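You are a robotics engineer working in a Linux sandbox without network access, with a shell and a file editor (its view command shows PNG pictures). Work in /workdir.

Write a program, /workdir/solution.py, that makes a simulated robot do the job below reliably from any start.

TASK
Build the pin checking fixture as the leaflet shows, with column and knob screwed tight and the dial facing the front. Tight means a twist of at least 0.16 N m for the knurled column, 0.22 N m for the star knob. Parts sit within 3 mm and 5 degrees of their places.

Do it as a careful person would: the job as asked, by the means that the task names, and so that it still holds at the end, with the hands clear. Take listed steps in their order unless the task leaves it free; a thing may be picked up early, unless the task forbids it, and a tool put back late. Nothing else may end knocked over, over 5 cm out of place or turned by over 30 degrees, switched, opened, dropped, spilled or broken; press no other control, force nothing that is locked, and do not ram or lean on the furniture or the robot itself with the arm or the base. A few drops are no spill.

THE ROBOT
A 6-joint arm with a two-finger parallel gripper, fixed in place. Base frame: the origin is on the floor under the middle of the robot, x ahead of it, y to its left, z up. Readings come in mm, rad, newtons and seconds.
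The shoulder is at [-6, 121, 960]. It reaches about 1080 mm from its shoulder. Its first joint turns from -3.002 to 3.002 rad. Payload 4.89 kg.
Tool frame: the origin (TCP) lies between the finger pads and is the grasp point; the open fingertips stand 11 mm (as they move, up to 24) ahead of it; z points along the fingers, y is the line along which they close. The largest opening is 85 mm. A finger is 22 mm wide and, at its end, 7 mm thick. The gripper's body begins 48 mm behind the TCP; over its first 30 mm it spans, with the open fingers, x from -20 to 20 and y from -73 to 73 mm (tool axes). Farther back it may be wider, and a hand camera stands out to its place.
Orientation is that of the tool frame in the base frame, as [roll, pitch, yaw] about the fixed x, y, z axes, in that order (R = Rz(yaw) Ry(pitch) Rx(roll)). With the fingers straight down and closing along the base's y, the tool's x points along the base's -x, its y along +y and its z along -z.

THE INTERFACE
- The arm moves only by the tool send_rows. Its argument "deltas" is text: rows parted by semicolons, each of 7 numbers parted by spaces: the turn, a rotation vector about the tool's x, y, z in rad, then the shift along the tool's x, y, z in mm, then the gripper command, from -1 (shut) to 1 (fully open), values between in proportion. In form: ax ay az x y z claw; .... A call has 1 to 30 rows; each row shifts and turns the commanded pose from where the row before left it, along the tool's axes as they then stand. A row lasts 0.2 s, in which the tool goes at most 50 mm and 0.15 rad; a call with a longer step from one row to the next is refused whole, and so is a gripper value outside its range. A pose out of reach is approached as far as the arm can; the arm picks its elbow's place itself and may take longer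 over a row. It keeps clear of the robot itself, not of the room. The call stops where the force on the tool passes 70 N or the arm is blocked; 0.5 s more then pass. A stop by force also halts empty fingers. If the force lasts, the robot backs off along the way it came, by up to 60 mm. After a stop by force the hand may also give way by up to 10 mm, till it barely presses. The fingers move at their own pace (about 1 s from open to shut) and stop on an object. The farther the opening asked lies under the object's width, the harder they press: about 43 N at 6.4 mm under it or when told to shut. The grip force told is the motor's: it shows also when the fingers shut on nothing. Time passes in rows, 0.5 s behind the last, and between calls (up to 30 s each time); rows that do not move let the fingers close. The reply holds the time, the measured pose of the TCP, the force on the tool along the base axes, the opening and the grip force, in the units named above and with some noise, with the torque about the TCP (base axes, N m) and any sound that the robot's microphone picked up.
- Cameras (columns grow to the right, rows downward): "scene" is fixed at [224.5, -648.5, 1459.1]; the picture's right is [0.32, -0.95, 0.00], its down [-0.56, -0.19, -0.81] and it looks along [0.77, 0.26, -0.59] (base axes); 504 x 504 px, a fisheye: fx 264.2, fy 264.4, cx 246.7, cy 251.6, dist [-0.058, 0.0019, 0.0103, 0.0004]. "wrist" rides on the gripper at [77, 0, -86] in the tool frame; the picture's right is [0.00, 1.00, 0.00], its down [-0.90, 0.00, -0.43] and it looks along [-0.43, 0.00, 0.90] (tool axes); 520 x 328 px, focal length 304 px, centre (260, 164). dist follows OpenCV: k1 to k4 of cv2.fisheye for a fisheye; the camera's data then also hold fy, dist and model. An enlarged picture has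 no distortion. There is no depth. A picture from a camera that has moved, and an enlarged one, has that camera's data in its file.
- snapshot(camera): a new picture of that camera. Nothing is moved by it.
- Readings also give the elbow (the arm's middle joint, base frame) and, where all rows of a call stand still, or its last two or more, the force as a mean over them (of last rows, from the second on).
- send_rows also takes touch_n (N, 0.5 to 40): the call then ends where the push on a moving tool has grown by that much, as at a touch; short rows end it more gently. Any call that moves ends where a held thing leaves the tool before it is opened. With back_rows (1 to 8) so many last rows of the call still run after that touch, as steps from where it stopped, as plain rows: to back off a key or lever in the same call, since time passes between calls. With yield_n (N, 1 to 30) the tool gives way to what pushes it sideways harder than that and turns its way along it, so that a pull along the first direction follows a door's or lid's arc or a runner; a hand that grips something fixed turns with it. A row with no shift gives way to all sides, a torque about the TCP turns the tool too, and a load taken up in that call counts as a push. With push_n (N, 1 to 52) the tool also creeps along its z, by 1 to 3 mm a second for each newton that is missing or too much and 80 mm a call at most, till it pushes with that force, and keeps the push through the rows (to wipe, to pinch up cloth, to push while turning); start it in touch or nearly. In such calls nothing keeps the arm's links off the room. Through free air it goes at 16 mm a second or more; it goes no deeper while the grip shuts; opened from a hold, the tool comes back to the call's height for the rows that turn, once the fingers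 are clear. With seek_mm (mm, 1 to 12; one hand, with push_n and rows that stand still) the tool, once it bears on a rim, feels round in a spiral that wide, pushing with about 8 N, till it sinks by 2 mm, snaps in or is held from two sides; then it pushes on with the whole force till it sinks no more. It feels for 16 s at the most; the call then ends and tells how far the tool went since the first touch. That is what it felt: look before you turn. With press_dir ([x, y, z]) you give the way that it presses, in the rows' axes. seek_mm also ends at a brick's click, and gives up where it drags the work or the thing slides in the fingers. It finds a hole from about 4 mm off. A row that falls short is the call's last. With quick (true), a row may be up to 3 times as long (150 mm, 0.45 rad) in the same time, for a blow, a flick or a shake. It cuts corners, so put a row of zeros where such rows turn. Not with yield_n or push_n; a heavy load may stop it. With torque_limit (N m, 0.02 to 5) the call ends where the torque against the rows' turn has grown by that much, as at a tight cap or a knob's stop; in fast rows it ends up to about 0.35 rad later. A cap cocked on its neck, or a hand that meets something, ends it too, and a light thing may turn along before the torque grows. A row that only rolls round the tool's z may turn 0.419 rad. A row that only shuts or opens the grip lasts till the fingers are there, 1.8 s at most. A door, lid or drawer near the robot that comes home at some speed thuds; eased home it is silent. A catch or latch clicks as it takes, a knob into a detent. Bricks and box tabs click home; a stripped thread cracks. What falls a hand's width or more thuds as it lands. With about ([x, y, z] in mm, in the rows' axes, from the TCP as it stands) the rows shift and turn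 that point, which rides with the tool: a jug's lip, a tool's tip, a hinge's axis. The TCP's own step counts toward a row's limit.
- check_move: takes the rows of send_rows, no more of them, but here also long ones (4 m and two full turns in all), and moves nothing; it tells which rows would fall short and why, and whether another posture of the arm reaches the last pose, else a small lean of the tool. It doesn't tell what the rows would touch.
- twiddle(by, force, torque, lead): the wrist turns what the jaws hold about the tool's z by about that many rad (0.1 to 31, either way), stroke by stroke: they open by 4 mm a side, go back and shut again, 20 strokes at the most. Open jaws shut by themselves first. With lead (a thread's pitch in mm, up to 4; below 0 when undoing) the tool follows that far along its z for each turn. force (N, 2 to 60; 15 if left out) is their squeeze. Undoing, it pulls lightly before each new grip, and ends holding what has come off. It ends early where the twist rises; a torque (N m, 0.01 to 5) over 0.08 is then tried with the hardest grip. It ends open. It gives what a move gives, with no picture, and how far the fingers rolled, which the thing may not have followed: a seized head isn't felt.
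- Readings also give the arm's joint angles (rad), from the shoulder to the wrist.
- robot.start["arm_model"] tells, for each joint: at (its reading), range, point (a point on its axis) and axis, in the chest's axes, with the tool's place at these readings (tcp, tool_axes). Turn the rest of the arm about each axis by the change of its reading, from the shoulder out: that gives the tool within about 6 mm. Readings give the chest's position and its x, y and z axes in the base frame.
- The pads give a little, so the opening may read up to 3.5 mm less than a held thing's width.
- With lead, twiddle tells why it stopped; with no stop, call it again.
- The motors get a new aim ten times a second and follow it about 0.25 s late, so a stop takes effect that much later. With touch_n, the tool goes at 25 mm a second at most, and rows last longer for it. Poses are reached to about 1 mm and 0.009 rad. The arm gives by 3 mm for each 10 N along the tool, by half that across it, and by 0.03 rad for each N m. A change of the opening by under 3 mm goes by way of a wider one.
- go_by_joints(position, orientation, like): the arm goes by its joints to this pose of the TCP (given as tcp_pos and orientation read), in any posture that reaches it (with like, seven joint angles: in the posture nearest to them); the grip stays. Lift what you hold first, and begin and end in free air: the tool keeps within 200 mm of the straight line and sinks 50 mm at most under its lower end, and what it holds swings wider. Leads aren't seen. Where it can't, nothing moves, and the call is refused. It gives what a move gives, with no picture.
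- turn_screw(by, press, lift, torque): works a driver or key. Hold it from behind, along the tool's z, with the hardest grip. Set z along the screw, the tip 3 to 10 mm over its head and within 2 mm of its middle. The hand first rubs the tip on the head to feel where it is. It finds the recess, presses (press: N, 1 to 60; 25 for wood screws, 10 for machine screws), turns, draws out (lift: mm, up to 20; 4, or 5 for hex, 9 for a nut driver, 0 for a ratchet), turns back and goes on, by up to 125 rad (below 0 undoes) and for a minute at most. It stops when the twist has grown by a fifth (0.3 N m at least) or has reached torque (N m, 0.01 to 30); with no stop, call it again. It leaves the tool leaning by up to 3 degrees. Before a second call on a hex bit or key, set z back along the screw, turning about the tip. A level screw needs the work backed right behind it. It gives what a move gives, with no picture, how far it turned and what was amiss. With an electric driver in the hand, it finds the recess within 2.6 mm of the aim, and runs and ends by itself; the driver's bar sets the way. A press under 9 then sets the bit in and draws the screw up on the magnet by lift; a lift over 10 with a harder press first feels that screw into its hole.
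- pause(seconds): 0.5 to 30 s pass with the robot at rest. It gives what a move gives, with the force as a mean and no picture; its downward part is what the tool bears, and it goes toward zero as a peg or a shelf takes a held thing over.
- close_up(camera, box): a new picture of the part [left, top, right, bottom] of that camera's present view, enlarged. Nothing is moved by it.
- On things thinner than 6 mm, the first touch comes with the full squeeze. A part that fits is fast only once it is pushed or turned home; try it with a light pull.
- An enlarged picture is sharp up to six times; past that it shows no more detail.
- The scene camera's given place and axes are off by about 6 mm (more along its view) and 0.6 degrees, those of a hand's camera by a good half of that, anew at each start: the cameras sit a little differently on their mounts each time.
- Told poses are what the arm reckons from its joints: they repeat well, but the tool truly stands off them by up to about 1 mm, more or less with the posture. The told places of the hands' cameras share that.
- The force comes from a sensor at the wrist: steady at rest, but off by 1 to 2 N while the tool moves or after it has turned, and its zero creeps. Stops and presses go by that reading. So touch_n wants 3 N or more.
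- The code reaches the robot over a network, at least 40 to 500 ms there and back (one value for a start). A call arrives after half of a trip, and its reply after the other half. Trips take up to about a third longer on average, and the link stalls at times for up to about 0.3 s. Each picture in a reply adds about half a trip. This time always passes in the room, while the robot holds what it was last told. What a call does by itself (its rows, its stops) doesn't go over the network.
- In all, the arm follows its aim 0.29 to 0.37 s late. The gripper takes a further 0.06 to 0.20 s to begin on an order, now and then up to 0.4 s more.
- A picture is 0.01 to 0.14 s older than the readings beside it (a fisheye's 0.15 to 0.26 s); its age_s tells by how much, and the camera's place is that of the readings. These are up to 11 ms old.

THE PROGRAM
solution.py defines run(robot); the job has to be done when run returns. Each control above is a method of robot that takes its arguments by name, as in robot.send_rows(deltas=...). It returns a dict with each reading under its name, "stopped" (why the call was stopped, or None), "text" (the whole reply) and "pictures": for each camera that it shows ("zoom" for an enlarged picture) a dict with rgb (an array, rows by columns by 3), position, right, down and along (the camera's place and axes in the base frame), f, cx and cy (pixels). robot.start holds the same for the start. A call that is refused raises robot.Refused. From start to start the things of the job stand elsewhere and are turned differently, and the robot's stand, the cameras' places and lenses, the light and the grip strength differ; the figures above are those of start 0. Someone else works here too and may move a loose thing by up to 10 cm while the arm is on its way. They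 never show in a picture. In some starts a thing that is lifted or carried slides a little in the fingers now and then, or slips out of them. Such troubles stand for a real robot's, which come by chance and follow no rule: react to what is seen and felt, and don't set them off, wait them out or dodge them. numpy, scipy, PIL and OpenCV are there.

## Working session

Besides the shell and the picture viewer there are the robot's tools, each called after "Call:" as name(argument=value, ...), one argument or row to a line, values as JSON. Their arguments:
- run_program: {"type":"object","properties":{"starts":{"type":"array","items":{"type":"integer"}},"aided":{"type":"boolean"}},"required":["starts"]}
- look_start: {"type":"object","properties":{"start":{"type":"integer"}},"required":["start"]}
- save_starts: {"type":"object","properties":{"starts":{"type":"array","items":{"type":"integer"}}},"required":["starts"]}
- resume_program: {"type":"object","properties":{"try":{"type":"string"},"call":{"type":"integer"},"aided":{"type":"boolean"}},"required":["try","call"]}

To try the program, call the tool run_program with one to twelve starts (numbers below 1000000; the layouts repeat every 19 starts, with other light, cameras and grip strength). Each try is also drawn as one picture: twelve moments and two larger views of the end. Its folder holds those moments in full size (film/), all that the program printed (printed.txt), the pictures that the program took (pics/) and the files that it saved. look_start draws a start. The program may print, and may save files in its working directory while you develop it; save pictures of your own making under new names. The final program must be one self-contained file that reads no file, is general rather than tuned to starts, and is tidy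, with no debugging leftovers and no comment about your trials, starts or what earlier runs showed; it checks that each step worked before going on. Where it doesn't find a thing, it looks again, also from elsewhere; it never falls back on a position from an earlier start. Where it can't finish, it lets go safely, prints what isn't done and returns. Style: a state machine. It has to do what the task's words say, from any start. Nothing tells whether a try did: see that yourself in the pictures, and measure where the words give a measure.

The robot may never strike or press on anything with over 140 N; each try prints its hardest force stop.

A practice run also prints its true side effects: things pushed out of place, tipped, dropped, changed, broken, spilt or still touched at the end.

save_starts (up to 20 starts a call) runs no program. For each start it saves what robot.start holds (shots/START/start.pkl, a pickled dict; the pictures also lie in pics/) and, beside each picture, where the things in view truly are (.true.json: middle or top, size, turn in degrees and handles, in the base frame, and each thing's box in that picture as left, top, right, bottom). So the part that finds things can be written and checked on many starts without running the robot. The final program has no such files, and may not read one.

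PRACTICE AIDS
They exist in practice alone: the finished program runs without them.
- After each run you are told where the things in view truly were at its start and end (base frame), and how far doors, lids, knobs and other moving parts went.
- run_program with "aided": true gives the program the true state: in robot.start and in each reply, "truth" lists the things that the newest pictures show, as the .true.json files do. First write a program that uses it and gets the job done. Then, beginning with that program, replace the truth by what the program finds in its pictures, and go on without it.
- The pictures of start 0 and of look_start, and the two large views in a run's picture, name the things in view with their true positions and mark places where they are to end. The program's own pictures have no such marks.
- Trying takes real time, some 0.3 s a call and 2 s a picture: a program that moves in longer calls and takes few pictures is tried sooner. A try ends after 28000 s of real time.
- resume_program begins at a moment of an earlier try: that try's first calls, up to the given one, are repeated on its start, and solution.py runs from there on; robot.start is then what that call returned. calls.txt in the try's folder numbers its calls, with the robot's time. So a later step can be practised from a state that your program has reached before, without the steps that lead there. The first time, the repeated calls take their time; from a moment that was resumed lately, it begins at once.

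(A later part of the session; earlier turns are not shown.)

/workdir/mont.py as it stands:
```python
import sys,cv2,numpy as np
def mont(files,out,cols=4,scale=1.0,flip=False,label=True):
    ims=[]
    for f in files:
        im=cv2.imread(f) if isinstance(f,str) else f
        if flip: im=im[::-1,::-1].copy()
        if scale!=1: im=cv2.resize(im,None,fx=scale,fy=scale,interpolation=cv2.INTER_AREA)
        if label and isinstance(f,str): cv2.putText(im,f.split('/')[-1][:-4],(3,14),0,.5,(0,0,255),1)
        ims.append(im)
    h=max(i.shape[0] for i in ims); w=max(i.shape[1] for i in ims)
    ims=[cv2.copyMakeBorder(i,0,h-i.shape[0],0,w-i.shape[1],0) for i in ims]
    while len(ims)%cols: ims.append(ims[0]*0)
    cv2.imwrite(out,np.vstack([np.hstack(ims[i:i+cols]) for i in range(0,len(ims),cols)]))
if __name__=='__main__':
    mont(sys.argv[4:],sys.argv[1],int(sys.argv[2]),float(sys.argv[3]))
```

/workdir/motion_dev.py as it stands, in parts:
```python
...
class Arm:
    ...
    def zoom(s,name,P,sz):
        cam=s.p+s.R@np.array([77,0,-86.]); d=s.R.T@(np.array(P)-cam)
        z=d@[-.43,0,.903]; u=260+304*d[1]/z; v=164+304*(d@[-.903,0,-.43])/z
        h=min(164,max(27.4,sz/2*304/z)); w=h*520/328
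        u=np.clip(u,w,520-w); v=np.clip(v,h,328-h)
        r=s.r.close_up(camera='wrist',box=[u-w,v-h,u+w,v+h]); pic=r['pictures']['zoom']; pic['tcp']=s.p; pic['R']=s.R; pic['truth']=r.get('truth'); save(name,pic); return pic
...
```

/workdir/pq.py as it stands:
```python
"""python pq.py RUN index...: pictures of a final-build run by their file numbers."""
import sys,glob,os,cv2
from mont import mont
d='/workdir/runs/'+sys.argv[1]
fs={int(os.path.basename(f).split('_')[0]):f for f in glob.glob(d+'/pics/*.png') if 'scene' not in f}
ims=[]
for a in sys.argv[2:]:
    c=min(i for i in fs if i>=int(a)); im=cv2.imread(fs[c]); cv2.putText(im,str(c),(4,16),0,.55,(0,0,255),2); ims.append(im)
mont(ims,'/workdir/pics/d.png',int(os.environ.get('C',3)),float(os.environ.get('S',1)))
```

Call:
run_program(
  starts=[500,501,502,503,504,505,506,507,508,509,510,511],
  aided=false,
)

```text
start 500: the program ran to its end; ended at 1156 s after 442 calls; force stops 0; side effects: none; picture: runs/051_start500/film.png
truly, at the start (base frame, mm): fixture base middle [594.0, 110.0, 759.0], turned -90.0 degrees; vee block middle [485.0, 22.0, 753.0], turned -86.0 degrees; vee block middle [468.0, 77.0, 753.0], turned 19.0 degrees; reference pin middle [524.0, 377.0, 763.0], turned -18.0 degrees; end stop middle [561.0, 209.0, 764.0], turned -26.0 degrees; guide rod middle [641.0, -58.0, 788.0], turned -93.0 degrees; height sleeve middle [755.0, 117.0, 750.0], turned -156.0 degrees; gauge arm middle [434.0, -77.0, 747.0], turned -157.0 degrees; thick washer middle [721.0, 39.0, 744.0], turned -54.0 degrees; brass bush middle [633.0, -292.0, 751.0], turned 110.0 degrees; dial gauge middle [723.0, -84.0, 750.0], turned 1.0 degrees; knurled column middle [739.0, 191.0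, 783.0], turned 142.0 degrees; star knob middle [724.0, 279.0, 752.0], turned 87.0 degrees; parts block middle [636.0, -138.0, 767.0], turned -93.0 degrees; leaflet middle [892.0, 15.0, 873.0], turned -91.0 degrees; blue plug middle [625.0, -377.0, 747.0], turned -90.0 degrees
truly, at the end (base frame, mm): fixture base middle [594.0, 110.0, 759.0], turned -90.0 degrees; vee block middle [556.0, 93.0, 771.0], turned -90.0 degrees; vee block middle [556.0, 127.0, 771.0], turned 90.0 degrees; reference pin middle [556.0, 109.0, 785.0], turned 0.0 degrees; end stop middle [556.0, 143.0, 776.0], turned -112.0 degrees; guide rod middle [646.0, 110.0, 790.0], turned -75.0 degrees; height sleeve middle [614.0, 110.0, 804.0], turned -165.0 degrees; gauge arm middle [601.0, 110.0, 821.0], turned -90.0 degrees; thick washer middle [614.0, 110.0, 833.0], turned -123.0 degrees; brass bush middle [556.0, 110.0, 826.0], turned -159.0 degrees; dial gauge middle [556.0, 110.0, 848.0], turned -90.0 degrees; knurled column middle [614.0, 110.0, 808.0], turned 54.0 degrees; star knob middle [614.0, 110.0, 850.0], turned -55.0 degrees; leaflet middle [892.0, 15.0, 873.0], turned -91.0 degrees; parts block middle [636.0, -138.0, 767.0], turned -93.0 degrees; pin cradle middle [524.0, 377.0, 750.0], turned -108.0 degrees
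knurled column: twisted with 0.34 N m
star knob: twisted with 0.31 N m
The fixture is built.

start 501: the program ran to its end; ended at 1299 s after 486 calls; force stops 0; side effects: none; picture: runs/051_start501/film.png
truly, at the start (base frame, mm): fixture base middle [765.0, 202.0, 759.0], turned 110.0 degrees; vee block middle [654.0, 434.0, 753.0], turned 41.0 degrees; vee block middle [852.0, 481.0, 753.0], turned 96.0 degrees; reference pin middle [572.0, 449.0, 763.0], turned 28.0 degrees; end stop middle [556.0, 54.0, 764.0], turned -179.0 degrees; guide rod middle [791.0, 7.0, 788.0], turned -102.0 degrees; height sleeve middle [685.0, 518.0, 750.0], turned 75.0 degrees; gauge arm middle [632.0, -82.0, 747.0], turned -81.0 degrees; thick washer middle [509.0, 550.0, 744.0], turned 180.0 degrees; brass bush middle [597.0, 41.0, 751.0], turned 165.0 degrees; dial gauge middle [831.0, -97.0, 750.0], turned 165.0 degrees; knurled column middle [624.0, 275.0, 783.0], turned 71.0 degrees; star knob middle [689.0, 340.0, 752.0], turned 102.0 degrees; pin cradle middle [573.0, 449.0, 750.0], turned -62.0 degrees
truly, at the end (base frame, mm): fixture base middle [765.0, 202.0, 759.0], turned 110.0 degrees; vee block middle [807.0, 199.0, 771.0], turned 109.0 degrees; vee block middle [795.0, 231.0, 771.0], turned 109.0 degrees; reference pin middle [801.0, 215.0, 785.0], turned -161.0 degrees; end stop middle [812.0, 184.0, 776.0], turned -161.0 degrees; guide rod middle [716.0, 184.0, 790.0], turned -72.0 degrees; height sleeve middle [747.0, 195.0, 804.0], turned -145.0 degrees; gauge arm middle [759.0, 200.0, 821.0], turned 110.0 degrees; thick washer middle [746.0, 195.0, 833.0], turned -132.0 degrees; dial gauge middle [801.0, 215.0, 848.0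], turned 109.0 degrees; knurled column middle [746.0, 195.0, 808.0], turned 165.0 degrees; star knob middle [746.0, 195.0, 850.0], turned 143.0 degrees; leaflet middle [1032.0, 127.0, 873.0], turned -97.0 degrees; parts block middle [774.0, -72.0, 767.0], turned -102.0 degrees
knurled column: twisted with 0.36 N m
star knob: twisted with 0.31 N m
dial gauge: it sits 0.1 mm and 75.0 degrees off its place
The fixture is built.

start 502: the program ran to its end; ended at 1026 s after 443 calls; force stops 0; side effects: none; picture: runs/051_start502/film.png
truly, at the start (base frame, mm): fixture base middle [454.0, 459.0, 759.0], turned 24.0 degrees; vee block middle [423.0, 281.0, 753.0], turned -111.0 degrees; vee block middle [604.0, 496.0, 753.0], turned -17.0 degrees; reference pin middle [402.0, 611.0, 763.0], turned 11.0 degrees; end stop middle [338.0, 124.0, 764.0], turned 119.0 degrees; guide rod middle [464.0, 75.0, 788.0], turned -72.0 degrees; height sleeve middle [393.0, 695.0, 750.0], turned -95.0 degrees; gauge arm middle [638.0, 112.0, 747.0], turned 7.0 degrees; dial gauge middle [523.0, 252.0, 750.0], turned 134.0 degrees; knurled column middle [587.0, 397.0, 783.0], turned 115.0 degrees; star knob middle [692.0, 588.0, 752.0], turned 144.0 degrees; pin cradle middle [402.0, 611.0, 750.0], turned -79.0 degrees; parts block middle [489.0, -1.0, 767.0], turned -72.0 degrees
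truly, at the end (base frame, mm): fixture base middle [454.0, 459.0, 759.0], turned 24.0 degrees; vee block middle [485.0, 431.0, 771.0], turned -156.0 degrees; vee block middle [454.0, 417.0, 771.0], turned -156.0 degrees; reference pin middle [470.0, 424.0, 785.0], turned 114.0 degrees; end stop middle [440.0, 411.0, 776.0], turned -138.0 degrees; guide rod middle [433.0, 506.0, 790.0], turned -95.0 degrees; height sleeve middle [446.0, 477.0, 804.0], turned -70.0 degrees; gauge arm middle [452.0, 465.0, 821.0], turned 24.0 degrees; thick washer middle [446.0, 477.0, 833.0], turned -18.0 degrees; brass bush middle [470.0, 424.0, 826.0], turned -112.0 degrees; dial gauge middle [470.0, 424.0, 848.0], turned 24.0 degrees; knurled column middle [446.0, 477.0, 808.0], turned 140.0 degrees; star knob middle [446.0, 477.0, 850.0], turned 117.0 degrees; pin cradle middle [402.0, 611.0, 750.0], turned -79.0 degrees; leaflet middle [871.0, 372.0, 873.0], turned -98.0 degrees
knurled column: twisted with 0.36 N m
star knob: twisted with 0.31 N m
The fixture is built.

start 503: the program ran to its end; ended at 1285 s after 528 calls; force stops 0; side effects: none; picture: runs/051_start503/film.png
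truly, at the start (base frame, mm): fixture base middle [544.0, 210.0, 759.0], turned -90.0 degrees; vee block middle [556.0, 566.0, 753.0], turned -5.0 degrees; vee block middle [586.0, 368.0, 753.0], turned -143.0 degrees; end stop middle [323.0, 72.0, 764.0], turned 158.0 degrees; guide rod middle [625.0, 12.0, 788.0], turned -92.0 degrees; height sleeve middle [665.0, 321.0, 750.0], turned 24.0 degrees; gauge arm middle [375.0, 150.0, 747.0], turned 111.0 degrees; thick washer middle [631.0, 90.0, 744.0], turned -61.0 degrees; brass bush middle [690.0, -4.0, 751.0], turned -164.0 degrees; dial gauge middle [477.0, 19.0, 750.0], turned -156.0 degrees; knurled column middle [701.0, 373.0, 783.0], turned 116.0 degrees; star knob middle [682.0, 506.0, 752.0], turned -46.0 degrees; parts block middle [622.0, -68.0, 767.0], turned -92.0 degrees; blue plug middle [575.0, -277.0, 747.0], turned -90.0 degrees; leaflet middle [879.0, 190.0, 873.0], turned -83.0 degrees
truly, at the end (base frame, mm): fixture base middle [544.0, 210.0, 759.0], turned -90.0 degrees; vee block middle [506.0, 227.0, 771.0], turned -90.0 degrees; vee block middle [506.0, 193.0, 771.0], turned 90.0 degrees; reference pin middle [506.0, 209.0, 785.0], turned 0.0 degrees; end stop middle [506.0, 243.0, 776.0], turned 157.0 degrees; guide rod middle [596.0, 210.0, 790.0], turned -2.0 degrees; height sleeve middle [564.0, 210.0, 804.0], turned 62.0 degrees; gauge arm middle [551.0, 210.0, 821.0], turned -90.0 degrees; thick washer middle [564.0, 210.0, 833.0], turned -119.0 degrees; brass bush middle [506.0, 210.0, 826.0], turned -136.0 degrees; dial gauge middle [506.0, 210.0, 848.0], turned -90.0 degrees; knurled column middle [564.0, 210.0, 808.0], turned 14.0 degrees; star knob middle [564.0,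 210.0, 850.0], turned -174.0 degrees; leaflet middle [879.0, 190.0, 873.0], turned -83.0 degrees; parts block middle [622.0, -68.0, 767.0], turned -92.0 degrees
left vee block, carry: it has slipped out of the fingers
knurled column, carry: it has slipped out of the fingers
knurled column: twisted with 0.40 N m
star knob: twisted with 0.30 N m
The fixture is built.

start 504: the program ran to its end; ended at 1156 s after 484 calls; force stops 0; side effects: none; picture: runs/051_start504/film.png
truly, at the start (base frame, mm): fixture base middle [674.0, 278.0, 759.0], turned 160.0 degrees; vee block middle [714.0, 434.0, 753.0], turned -79.0 degrees; vee block middle [914.0, 541.0, 753.0], turned 66.0 degrees; reference pin middle [627.0, 518.0, 763.0], turned -3.0 degrees; end stop middle [765.0, -80.0, 764.0], turned 25.0 degrees; guide rod middle [834.0, -29.0, 788.0], turned -81.0 degrees; height sleeve middle [643.0, 155.0, 750.0], turned 9.0 degrees; gauge arm middle [626.0, -34.0, 747.0], turned -125.0 degrees; thick washer middle [757.0, 478.0, 744.0], turned -26.0 degrees; brass bush middle [825.0, 44.0, 751.0], turned 7.0 degrees; dial gauge middle [706.0, 80.0, 750.0], turned -91.0 degrees; knurled column middle [883.0, 337.0, 783.0], turned 123.0 degrees; star knob middle [846.0, 431.0, 752.0], turned 51.0 degrees; pin cradle middle [627.0, 518.0, 750.0], turned -93.0 degrees
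truly, at the end (base frame, mm): fixture base middle [674.0, 278.0, 759.0], turned 160.0 degrees; vee block middle [671.0, 320.0, 771.0], turned -20.0 degrees; vee block middle [703.0, 308.0, 771.0], turned -20.0 degrees; reference pin middle [687.0, 314.0, 785.0], turned 70.0 degrees; end stop middle [717.0, 303.0, 776.0], turned 3.0 degrees; guide rod middle [656.0, 230.0, 790.0], turned 162.0 degrees; height sleeve middle [667.0, 260.0, 804.0], turned -160.0 degrees; gauge arm middle [671.0, 272.0, 821.0], turned 159.0 degrees; thick washer middle [667.0, 260.0, 833.0], turned 115.0 degrees; brass bush middle [687.0, 313.0, 826.0], turned 30.0 degrees; dial gauge middle [688.0, 313.0, 848.0], turned 160.0 degrees; knurled column middle [667.0, 259.0, 808.0], turned 149.0 degrees; star knob middle [667.0, 259.0, 850.0], turned 78.0 degrees; pin cradle middle [628.0, 518.0, 750.0], turned -93.0 degrees
knurled column: twisted with 0.36 N m
gauge arm, grip: the fingers shut to 0 mm, not to 28 mm
star knob: twisted with 0.27 N m
The fixture is built.

start 505: the program ran to its end; ended at 1163 s after 463 calls; force stops 0; side effects: none; picture: runs/051_start505/film.png
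truly, at the start (base frame, mm): fixture base middle [641.0, 129.0, 759.0], turned -87.0 degrees; vee block middle [811.0, 270.0, 753.0], turned -147.0 degrees; vee block middle [772.0, 513.0, 753.0], turned -30.0 degrees; reference pin middle [576.0, 503.0, 763.0], turned -7.0 degrees; end stop middle [839.0, 158.0, 764.0], turned 93.0 degrees; guide rod middle [874.0, 50.0, 788.0], turned -95.0 degrees; height sleeve middle [739.0, 444.0, 750.0], turned 71.0 degrees; gauge arm middle [736.0, -130.0, 747.0], turned -168.0 degrees; thick washer middle [576.0, 241.0, 744.0], turned 79.0 degrees; brass bush middle [626.0, -96.0, 751.0], turned 66.0 degrees; dial gauge middle [836.0, -221.0, 750.0], turned -137.0 degrees; knurled column middle [808.0, 324.0, 783.0], turned -134.0 degrees; star knob middle [678.0, 409.0, 752.0], turned -93.0 degrees; pin cradle middle [576.0, 503.0, 750.0], turned -97.0 degrees
truly, at the end (base frame, mm): fixture base middle [641.0, 129.0, 759.0], turned -87.0 degrees; vee block middle [602.0, 144.0, 771.0], turned 93.0 degrees; vee block middle [604.0, 111.0, 771.0], turned -87.0 degrees; reference pin middle [603.0, 126.0, 785.0], turned 3.0 degrees; end stop middle [601.0, 160.0, 776.0], turned 142.0 degrees; guide rod middle [693.0, 132.0, 790.0], turned -86.0 degrees; height sleeve middle [661.0, 130.0, 804.0], turned -33.0 degrees; gauge arm middle [647.0, 130.0, 821.0], turned -87.0 degrees; thick washer middle [661.0, 130.0, 833.0], turned 84.0 degrees; brass bush middle [603.0, 128.0, 826.0], turned 65.0 degrees; dial gauge middle [603.0, 128.0, 848.0], turned -87.0 degrees; knurled column middle [661.0, 130.0, 808.0], turned 141.0 degrees; star knob middle [661.0, 130.0, 850.0], turned 128.0 degrees; parts block middle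 [867.0, -30.0, 767.0], turned -95.0 degrees
knurled column: twisted with 0.36 N m
star knob: twisted with 0.29 N m
The fixture is built.

start 506: the program ran to its end; ended at 1196 s after 508 calls; force stops 0; side effects: none; picture: runs/051_start506/film.png
truly, at the start (base frame, mm): fixture base middle [539.0, 235.0, 759.0], turned -17.0 degrees; vee block middle [420.0, 486.0, 753.0], turned -8.0 degrees; vee block middle [607.0, 490.0, 753.0], turned -161.0 degrees; reference pin middle [534.0, 500.0, 763.0], turned -28.0 degrees; end stop middle [669.0, 41.0, 764.0], turned 158.0 degrees; guide rod middle [622.0, -34.0, 788.0], turned -66.0 degrees; height sleeve middle [419.0, 321.0, 750.0], turned -179.0 degrees; gauge arm middle [523.0, -18.0, 747.0], turned -180.0 degrees; thick washer middle [557.0, 107.0, 744.0], turned 10.0 degrees; brass bush middle [711.0, 95.0, 751.0], turned 162.0 degrees; dial gauge middle [477.0, -170.0, 750.0], turned -93.0 degrees; knurled column middle [612.0, 389.0, 783.0], turned 104.0 degrees; star knob middle [795.0, 378.0, 752.0], turned 170.0 degrees
truly, at the end (base frame, mm): fixture base middle [539.0, 235.0, 759.0], turned -17.0 degrees; vee block middle [544.0, 193.0, 771.0], turned 163.0 degrees; vee block middle [512.0, 203.0, 771.0], turned 163.0 degrees; reference pin middle [529.0, 198.0, 785.0], turned -107.0 degrees; end stop middle [497.0, 208.0, 776.0], turned -144.0 degrees; guide rod middle [555.0, 285.0, 790.0], turned -1.0 degrees; height sleeve middle [545.0, 254.0, 804.0], turned 168.0 degrees; gauge arm middle [541.0, 241.0, 821.0], turned -17.0 degrees; thick washer middle [545.0, 254.0, 833.0], turned -7.0 degrees; dial gauge middle [528.0, 199.0, 848.0], turned -17.0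 degrees; knurled column middle [545.0, 254.0, 808.0], turned 88.0 degrees; star knob middle [545.0, 254.0, 850.0], turned 75.0 degrees; leaflet middle [901.0, 127.0, 873.0], turned -90.0 degrees; pin cradle middle [534.0, 500.0, 750.0], turned -118.0 degrees; parts block middle [654.0, -107.0, 767.0], turned -66.0 degrees
right vee block, carry: the arm did not get there (stopped in row 16: the held thing left the tool; the commanded pose is now the measured one)
knurled column: twisted with 0.30 N m
star knob: twisted with 0.33 N m
The fixture is built.

start 507: the program ran to its end; ended at 1271 s after 451 calls; force stops 0; side effects: none; picture: runs/051_start507/film.png
truly, at the start (base frame, mm): fixture base middle [484.0, 356.0, 759.0], turned 88.0 degrees; vee block middle [395.0, 546.0, 753.0], turned 172.0 degrees; vee block middle [560.0, 170.0, 753.0], turned -22.0 degrees; reference pin middle [458.0, 540.0, 763.0], turned 21.0 degrees; end stop middle [618.0, -202.0, 764.0], turned -102.0 degrees; guide rod middle [679.0, 52.0, 788.0], turned -86.0 degrees; height sleeve middle [680.0, 490.0, 750.0], turned -34.0 degrees; gauge arm middle [513.0, 9.0, 747.0], turned 30.0 degrees; thick washer middle [666.0, 325.0, 744.0], turned -56.0 degrees; dial gauge middle [645.0, 224.0, 750.0], turned -155.0 degrees; knurled column middle [765.0, 305.0, 783.0], turned -96.0 degrees; star knob middle [608.0, 509.0, 752.0], turned 96.0 degrees; pin cradle middle [458.0, 540.0, 750.0], turned -69.0 degrees
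truly, at the end (base frame, mm): fixture base middle [484.0, 356.0, 759.0], turned 88.0 degrees; vee block middle [521.0, 338.0, 771.0], turned 88.0 degrees; vee block middle [522.0, 372.0, 771.0], turned -92.0 degrees; reference pin middle [522.0, 356.0, 785.0], turned -2.0 degrees; end stop middle [521.0, 323.0, 776.0], turned -13.0 degrees; guide rod middle [432.0, 358.0, 790.0], turned 147.0 degrees; gauge arm middle [477.0, 357.0, 821.0], turned 88.0 degrees; thick washer middle [464.0, 357.0, 833.0], turned 17.0 degrees; brass bush middle [522.0, 355.0, 826.0], turned 98.0 degrees; dial gauge middle [522.0, 355.0, 848.0], turned 87.0 degrees; knurled column middle [464.0, 357.0, 808.0], turned -26.0 degrees; star knob middle [464.0, 357.0, 850.0], turned 124.0 degrees; pin cradle middle [458.0, 540.0, 750.0], turned -69.0 degrees; leaflet middle [939.0, 226.0, 873.0], turned -83.0 degrees
knurled column: twisted with 0.44 N m
star knob: twisted with 0.31 N m
The fixture is built.

start 508: the program ran to its end; ended at 1366 s after 603 calls; force stops 0; side effects: none; picture: runs/051_start508/film.png
truly, at the start (base frame, mm): fixture base middle [597.0, 211.0, 759.0], turned 112.0 degrees; vee block middle [583.0, 72.0, 753.0], turned 125.0 degrees; vee block middle [780.0, 276.0, 753.0], turned 36.0 degrees; end stop middle [543.0, -23.0, 764.0], turned -98.0 degrees; guide rod middle [810.0, 57.0, 788.0], turned -82.0 degrees; height sleeve middle [881.0, 240.0, 750.0], turned -87.0 degrees; gauge arm middle [698.0, 16.0, 747.0], turned -21.0 degrees; thick washer middle [860.0, 371.0, 744.0], turned -124.0 degrees; brass bush middle [695.0, -29.0, 765.0], turned 145.0 degrees; dial gauge middle [817.0, -210.0, 750.0], turned 117.0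 degrees; knurled column middle [661.0, 341.0, 783.0], turned -72.0 degrees; star knob middle [729.0, 390.0, 752.0], turned 67.0 degrees; parts block middle [821.0, -22.0, 767.0], turned -82.0 degrees; blue plug middle [725.0, -327.0, 747.0], turned -90.0 degrees
truly, at the end (base frame, mm): fixture base middle [597.0, 211.0, 759.0], turned 112.0 degrees; vee block middle [638.0, 209.0, 771.0], turned 112.0 degrees; vee block middle [626.0, 240.0, 771.0], turned 112.0 degrees; reference pin middle [632.0, 225.0, 785.0], turned 22.0 degrees; end stop middle [644.0, 194.0, 776.0], turned -110.0 degrees; guide rod middle [549.0, 192.0, 790.0], turned 170.0 degrees; height sleeve middle [578.0, 203.0, 804.0], turned -36.0 degrees; gauge arm middle [591.0, 208.0, 821.0], turned 112.0 degrees; thick washer middle [578.0, 203.0, 833.0], turned -131.0 degrees; dial gauge middle [632.0, 225.0, 848.0], turned 112.0 degrees; knurled column middle [578.0, 203.0, 808.0], turned 24.0 degrees; star knob middle [578.0, 203.0, 850.0], turned 147.0 degrees; parts block middle [821.0, -22.0, 767.0], turned -82.0 degrees; pin cradle middle [655.0, 502.0, 750.0], turned -126.0 degrees
knurled column: twisted with 0.40 N m
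brass bush, set_down: the arm did not get there (stopped in row 16: the held thing left the tool; the commanded pose is now the measured one)
gauge arm, carry: the arm did not get there (stopped in row 12: the held thing left the tool; the commanded pose is now the measured one)
star knob: twisted with 0.29 N m
brass bush, carry: the arm did not get there (stopped in row 13: the held thing left the tool; the commanded pose is now the measured one)
The fixture is built.

start 509: the program ran to its end; ended at 1326 s after 564 calls; force stops 0; side effects: none; picture: runs/051_start509/film.png
truly, at the start (base frame, mm): fixture base middle [612.0, 266.0, 759.0], turned 82.0 degrees; vee block middle [611.0, 545.0, 753.0], turned 123.0 degrees; vee block middle [643.0, 399.0, 753.0], turned -28.0 degrees; reference pin middle [534.0, 582.0, 763.0], turned -8.0 degrees; end stop middle [554.0, 46.0, 764.0], turned 174.0 degrees; guide rod middle [660.0, 130.0, 788.0], turned -90.0 degrees; height sleeve middle [478.0, 414.0, 750.0], turned -120.0 degrees; gauge arm middle [463.0, 59.0, 747.0], turned -66.0 degrees; thick washer middle [449.0, 496.0, 744.0], turned -180.0 degrees; brass bush middle [615.0, 32.0, 751.0], turned -15.0 degrees; dial gauge middle [781.0, -72.0, 750.0], turned -84.0 degrees; knurled column middle [543.0, 511.0, 783.0], turned 96.0 degrees; star knob middle [613.0, 638.0, 752.0], turned 99.0 degrees; blue plug middle [625.0, -177.0, 747.0], turned -90.0 degrees; parts block middle [660.0, 50.0, 767.0], turned -90.0 degrees; blue lead middle [486.0, -245.0, 743.0]
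truly, at the end (base frame, mm): fixture base middle [612.0, 266.0, 759.0], turned 82.0 degrees; vee block middle [652.0, 277.0, 771.0], turned 82.0 degrees; vee block middle [647.0, 244.0, 771.0], turned -98.0 degrees; reference pin middle [649.0, 261.0, 785.0], turned -8.0 degrees; end stop middle [645.0, 228.0, 776.0], turned -77.0 degrees; guide rod middle [560.0, 273.0, 790.0], turned 78.0 degrees; height sleeve middle [592.0, 269.0, 804.0], turned -39.0 degrees; gauge arm middle [605.0, 266.0, 821.0], turned 82.0 degrees; thick washer middle [592.0, 269.0, 833.0], turned -112.0 degrees; brass bush middle [650.0, 260.0, 826.0], turned 82.0 degrees; dial gauge middle [650.0, 259.0, 848.0], turned 82.0 degrees; knurled column middle [592.0, 268.0, 808.0], turned 162.0 degrees; star knob middle [592.0, 268.0, 850.0], turned 118.0 degrees; parts block middle [660.0, 50.0, 767.0], turned -90.0 degrees; leaflet middle [910.0, 349.0, 873.0], turned -100.0 degrees
knurled column, lift: it has slipped out of the fingers
knurled column: twisted with 0.39 N m
star knob, grip: it is not seen as it should lie in the fingers
star knob: twisted with 0.30 N m
The fixture is built.

start 510: the program ran to its end; ended at 1237 s after 495 calls; force stops 0; side effects: none; picture: runs/051_start510/film.png
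truly, at the start (base frame, mm): fixture base middle [638.0, 240.0, 759.0], turned -1.0 degrees; vee block middle [884.0, 189.0, 753.0], turned 177.0 degrees; vee block middle [625.0, 548.0, 753.0], turned -93.0 degrees; reference pin middle [710.0, 495.0, 763.0], turned 25.0 degrees; end stop middle [794.0, 302.0, 764.0], turned -75.0 degrees; guide rod middle [792.0, 76.0, 788.0], turned -95.0 degrees; height sleeve middle [605.0, 441.0, 750.0], turned -12.0 degrees; gauge arm middle [668.0, -105.0, 747.0], turned 108.0 degrees; thick washer middle [834.0, 616.0, 744.0], turned -131.0 degrees; brass bush middle [857.0, 105.0, 751.0], turned 98.0 degrees; dial gauge middle [775.0, 214.0, 750.0], turned 123.0 degrees; knurled column middle [791.0, 401.0, 783.0], turned 70.0 degrees; star knob middle [848.0, 495.0, 752.0], turned 81.0 degrees; parts block middle [785.0, -4.0, 767.0], turned -95.0 degrees
truly, at the end (base frame, mm): fixture base middle [638.0, 240.0, 759.0], turned -1.0 degrees; vee block middle [654.0, 202.0, 771.0], turned 179.0 degrees; vee block middle [621.0, 203.0, 771.0], turned 179.0 degrees; reference pin middle [638.0, 203.0, 785.0], turned -91.0 degrees; end stop middle [605.0, 203.0, 776.0], turned -33.0 degrees; guide rod middle [638.0, 293.0, 790.0], turned 44.0 degrees; height sleeve middle [638.0, 261.0, 804.0], turned -30.0 degrees; gauge arm middle [638.0, 247.0, 821.0], turned -1.0 degrees; thick washer middle [638.0, 261.0, 833.0], turned -132.0 degrees; brass bush middle [637.0, 202.0, 826.0], turned 99.0 degrees; dial gauge middle [637.0, 203.0, 848.0], turned 0.0 degrees; knurled column middle [638.0, 260.0, 808.0], turned 71.0 degrees; star knob middle [638.0, 260.0, 850.0], turned -22.0 degrees; parts block middle [785.0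, -4.0, 767.0], turned -95.0 degrees; pin cradle middle [710.0, 495.0, 750.0], turned -65.0 degrees
knurled column: twisted with 0.35 N m
star knob, grip: the fingers shut to 0 mm, not to 36 mm
star knob: twisted with 0.29 N m
The fixture is built.

start 511: the program ran to its end; ended at 1012 s after 449 calls; force stops 0; side effects: none; picture: runs/051_start511/film.png
truly, at the start (base frame, mm): fixture base middle [570.0, 344.0, 759.0], turned -100.0 degrees; vee block middle [406.0, 492.0, 753.0], turned 97.0 degrees; reference pin middle [452.0, 580.0, 763.0], turned -15.0 degrees; end stop middle [683.0, 405.0, 764.0], turned 0.0 degrees; guide rod middle [619.0, 156.0, 788.0], turned -78.0 degrees; height sleeve middle [346.0, 473.0, 750.0], turned -139.0 degrees; gauge arm middle [412.0, -27.0, 747.0], turned 38.0 degrees; thick washer middle [353.0, 628.0, 744.0], turned -107.0 degrees; brass bush middle [351.0, 210.0, 751.0], turned -74.0 degrees; dial gauge middle [467.0, 102.0, 750.0], turned 46.0 degrees; knurled column middle [544.0, 487.0, 783.0], turned 59.0 degrees; star knob middle [550.0, 554.0, 752.0], turned -51.0 degrees; parts block middle [636.0, 77.0, 767.0], turned -78.0 degrees; blue plug middle [575.0, -177.0, 747.0], turned -90.0 degrees; blue lead middle [436.0, -245.0, 743.0]; diameter gauge head middle [705.0, -265.0, 788.0], turned -90.0 degrees
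truly, at the end (base frame, mm): fixture base middle [570.0, 345.0, 759.0], turned -100.0 degrees; vee block middle [529.0, 335.0, 771.0], turned -100.0 degrees; reference pin middle [532.0, 351.0, 785.0], turned -10.0 degrees; end stop middle [538.0, 383.0, 776.0], turned -23.0 degrees; guide rod middle [621.0, 335.0, 790.0], turned -101.0 degrees; gauge arm middle [576.0, 343.0, 821.0], turned -100.0 degrees; thick washer middle [590.0, 341.0, 833.0], turned -144.0 degrees; brass bush middle [532.0, 351.0, 826.0], turned 50.0 degrees; dial gauge middle [532.0, 351.0, 848.0], turned -100.0 degrees; knurled column middle [589.0, 341.0, 808.0], turned -40.0 degrees; star knob middle [589.0, 341.0, 850.0], turned 178.0 degrees; leaflet middle [862.0, 268.0, 873.0], turned -103.0 degrees; parts block middle [636.0, 77.0, 767.0], turned -78.0 degrees; pin cradle middle [453.0, 580.0, 750.0], turned -105.0 degrees
knurled column: twisted with 0.39 N m
star knob: twisted with 0.27 N m
The fixture is built.
```

```bash
cd /workdir && python - <<'EOF'
import glob,os,cv2
from mont import mont
ims=[]
for s in (501,506,507,508,511):
    fs=sorted((f for f in glob.glob('runs/051_start%d/pics/*zoom.png'%s)),key=lambda f:int(os.path.basename(f).split('_')[0]))
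    for f in fs[-3:]:
        im=cv2.imread(f); cv2.putText(im,'%d %s'%(s,os.path.basename(f)[:3]),(4,16),0,.55,(0,0,255),2); ims.append(im)
mont(ims,'pics/e.png',3,0.85)
EOF
ls runs/051_start501/pics | grep png | tail -40 | tr '\n' ' '; S=0.6 C=5 python pq.py 051_start501 $(ls runs/051_start501/pics | grep png | tail -33 | head -30 | cut -d_ -f1)
```

```text
423_wrist.png 425_zoom.png 427_zoom.png 432_zoom.png 436_wrist.png 438_zoom.png 439_wrist.png 443_zoom.png 449_zoom.png 450_zoom.png 452_zoom.png 453_zoom.png 455_wrist.png 457_zoom.png 459_zoom.png 465_zoom.png 468_zoom.png 476_wrist.png 478_zoom.png 480_zoom.png 485_zoom.png 490_wrist.png 492_zoom.png 493_wrist.png 499_zoom.png 505_zoom.png 506_zoom.png 508_zoom.png 509_zoom.png 511_zoom.png 513_zoom.png 519_zoom.png 523_zoom.png 529_zoom.png 530_zoom.png 532_zoom.png 533_zoom.png 535_zoom.png 537_zoom.png 539_zoom.png 
```

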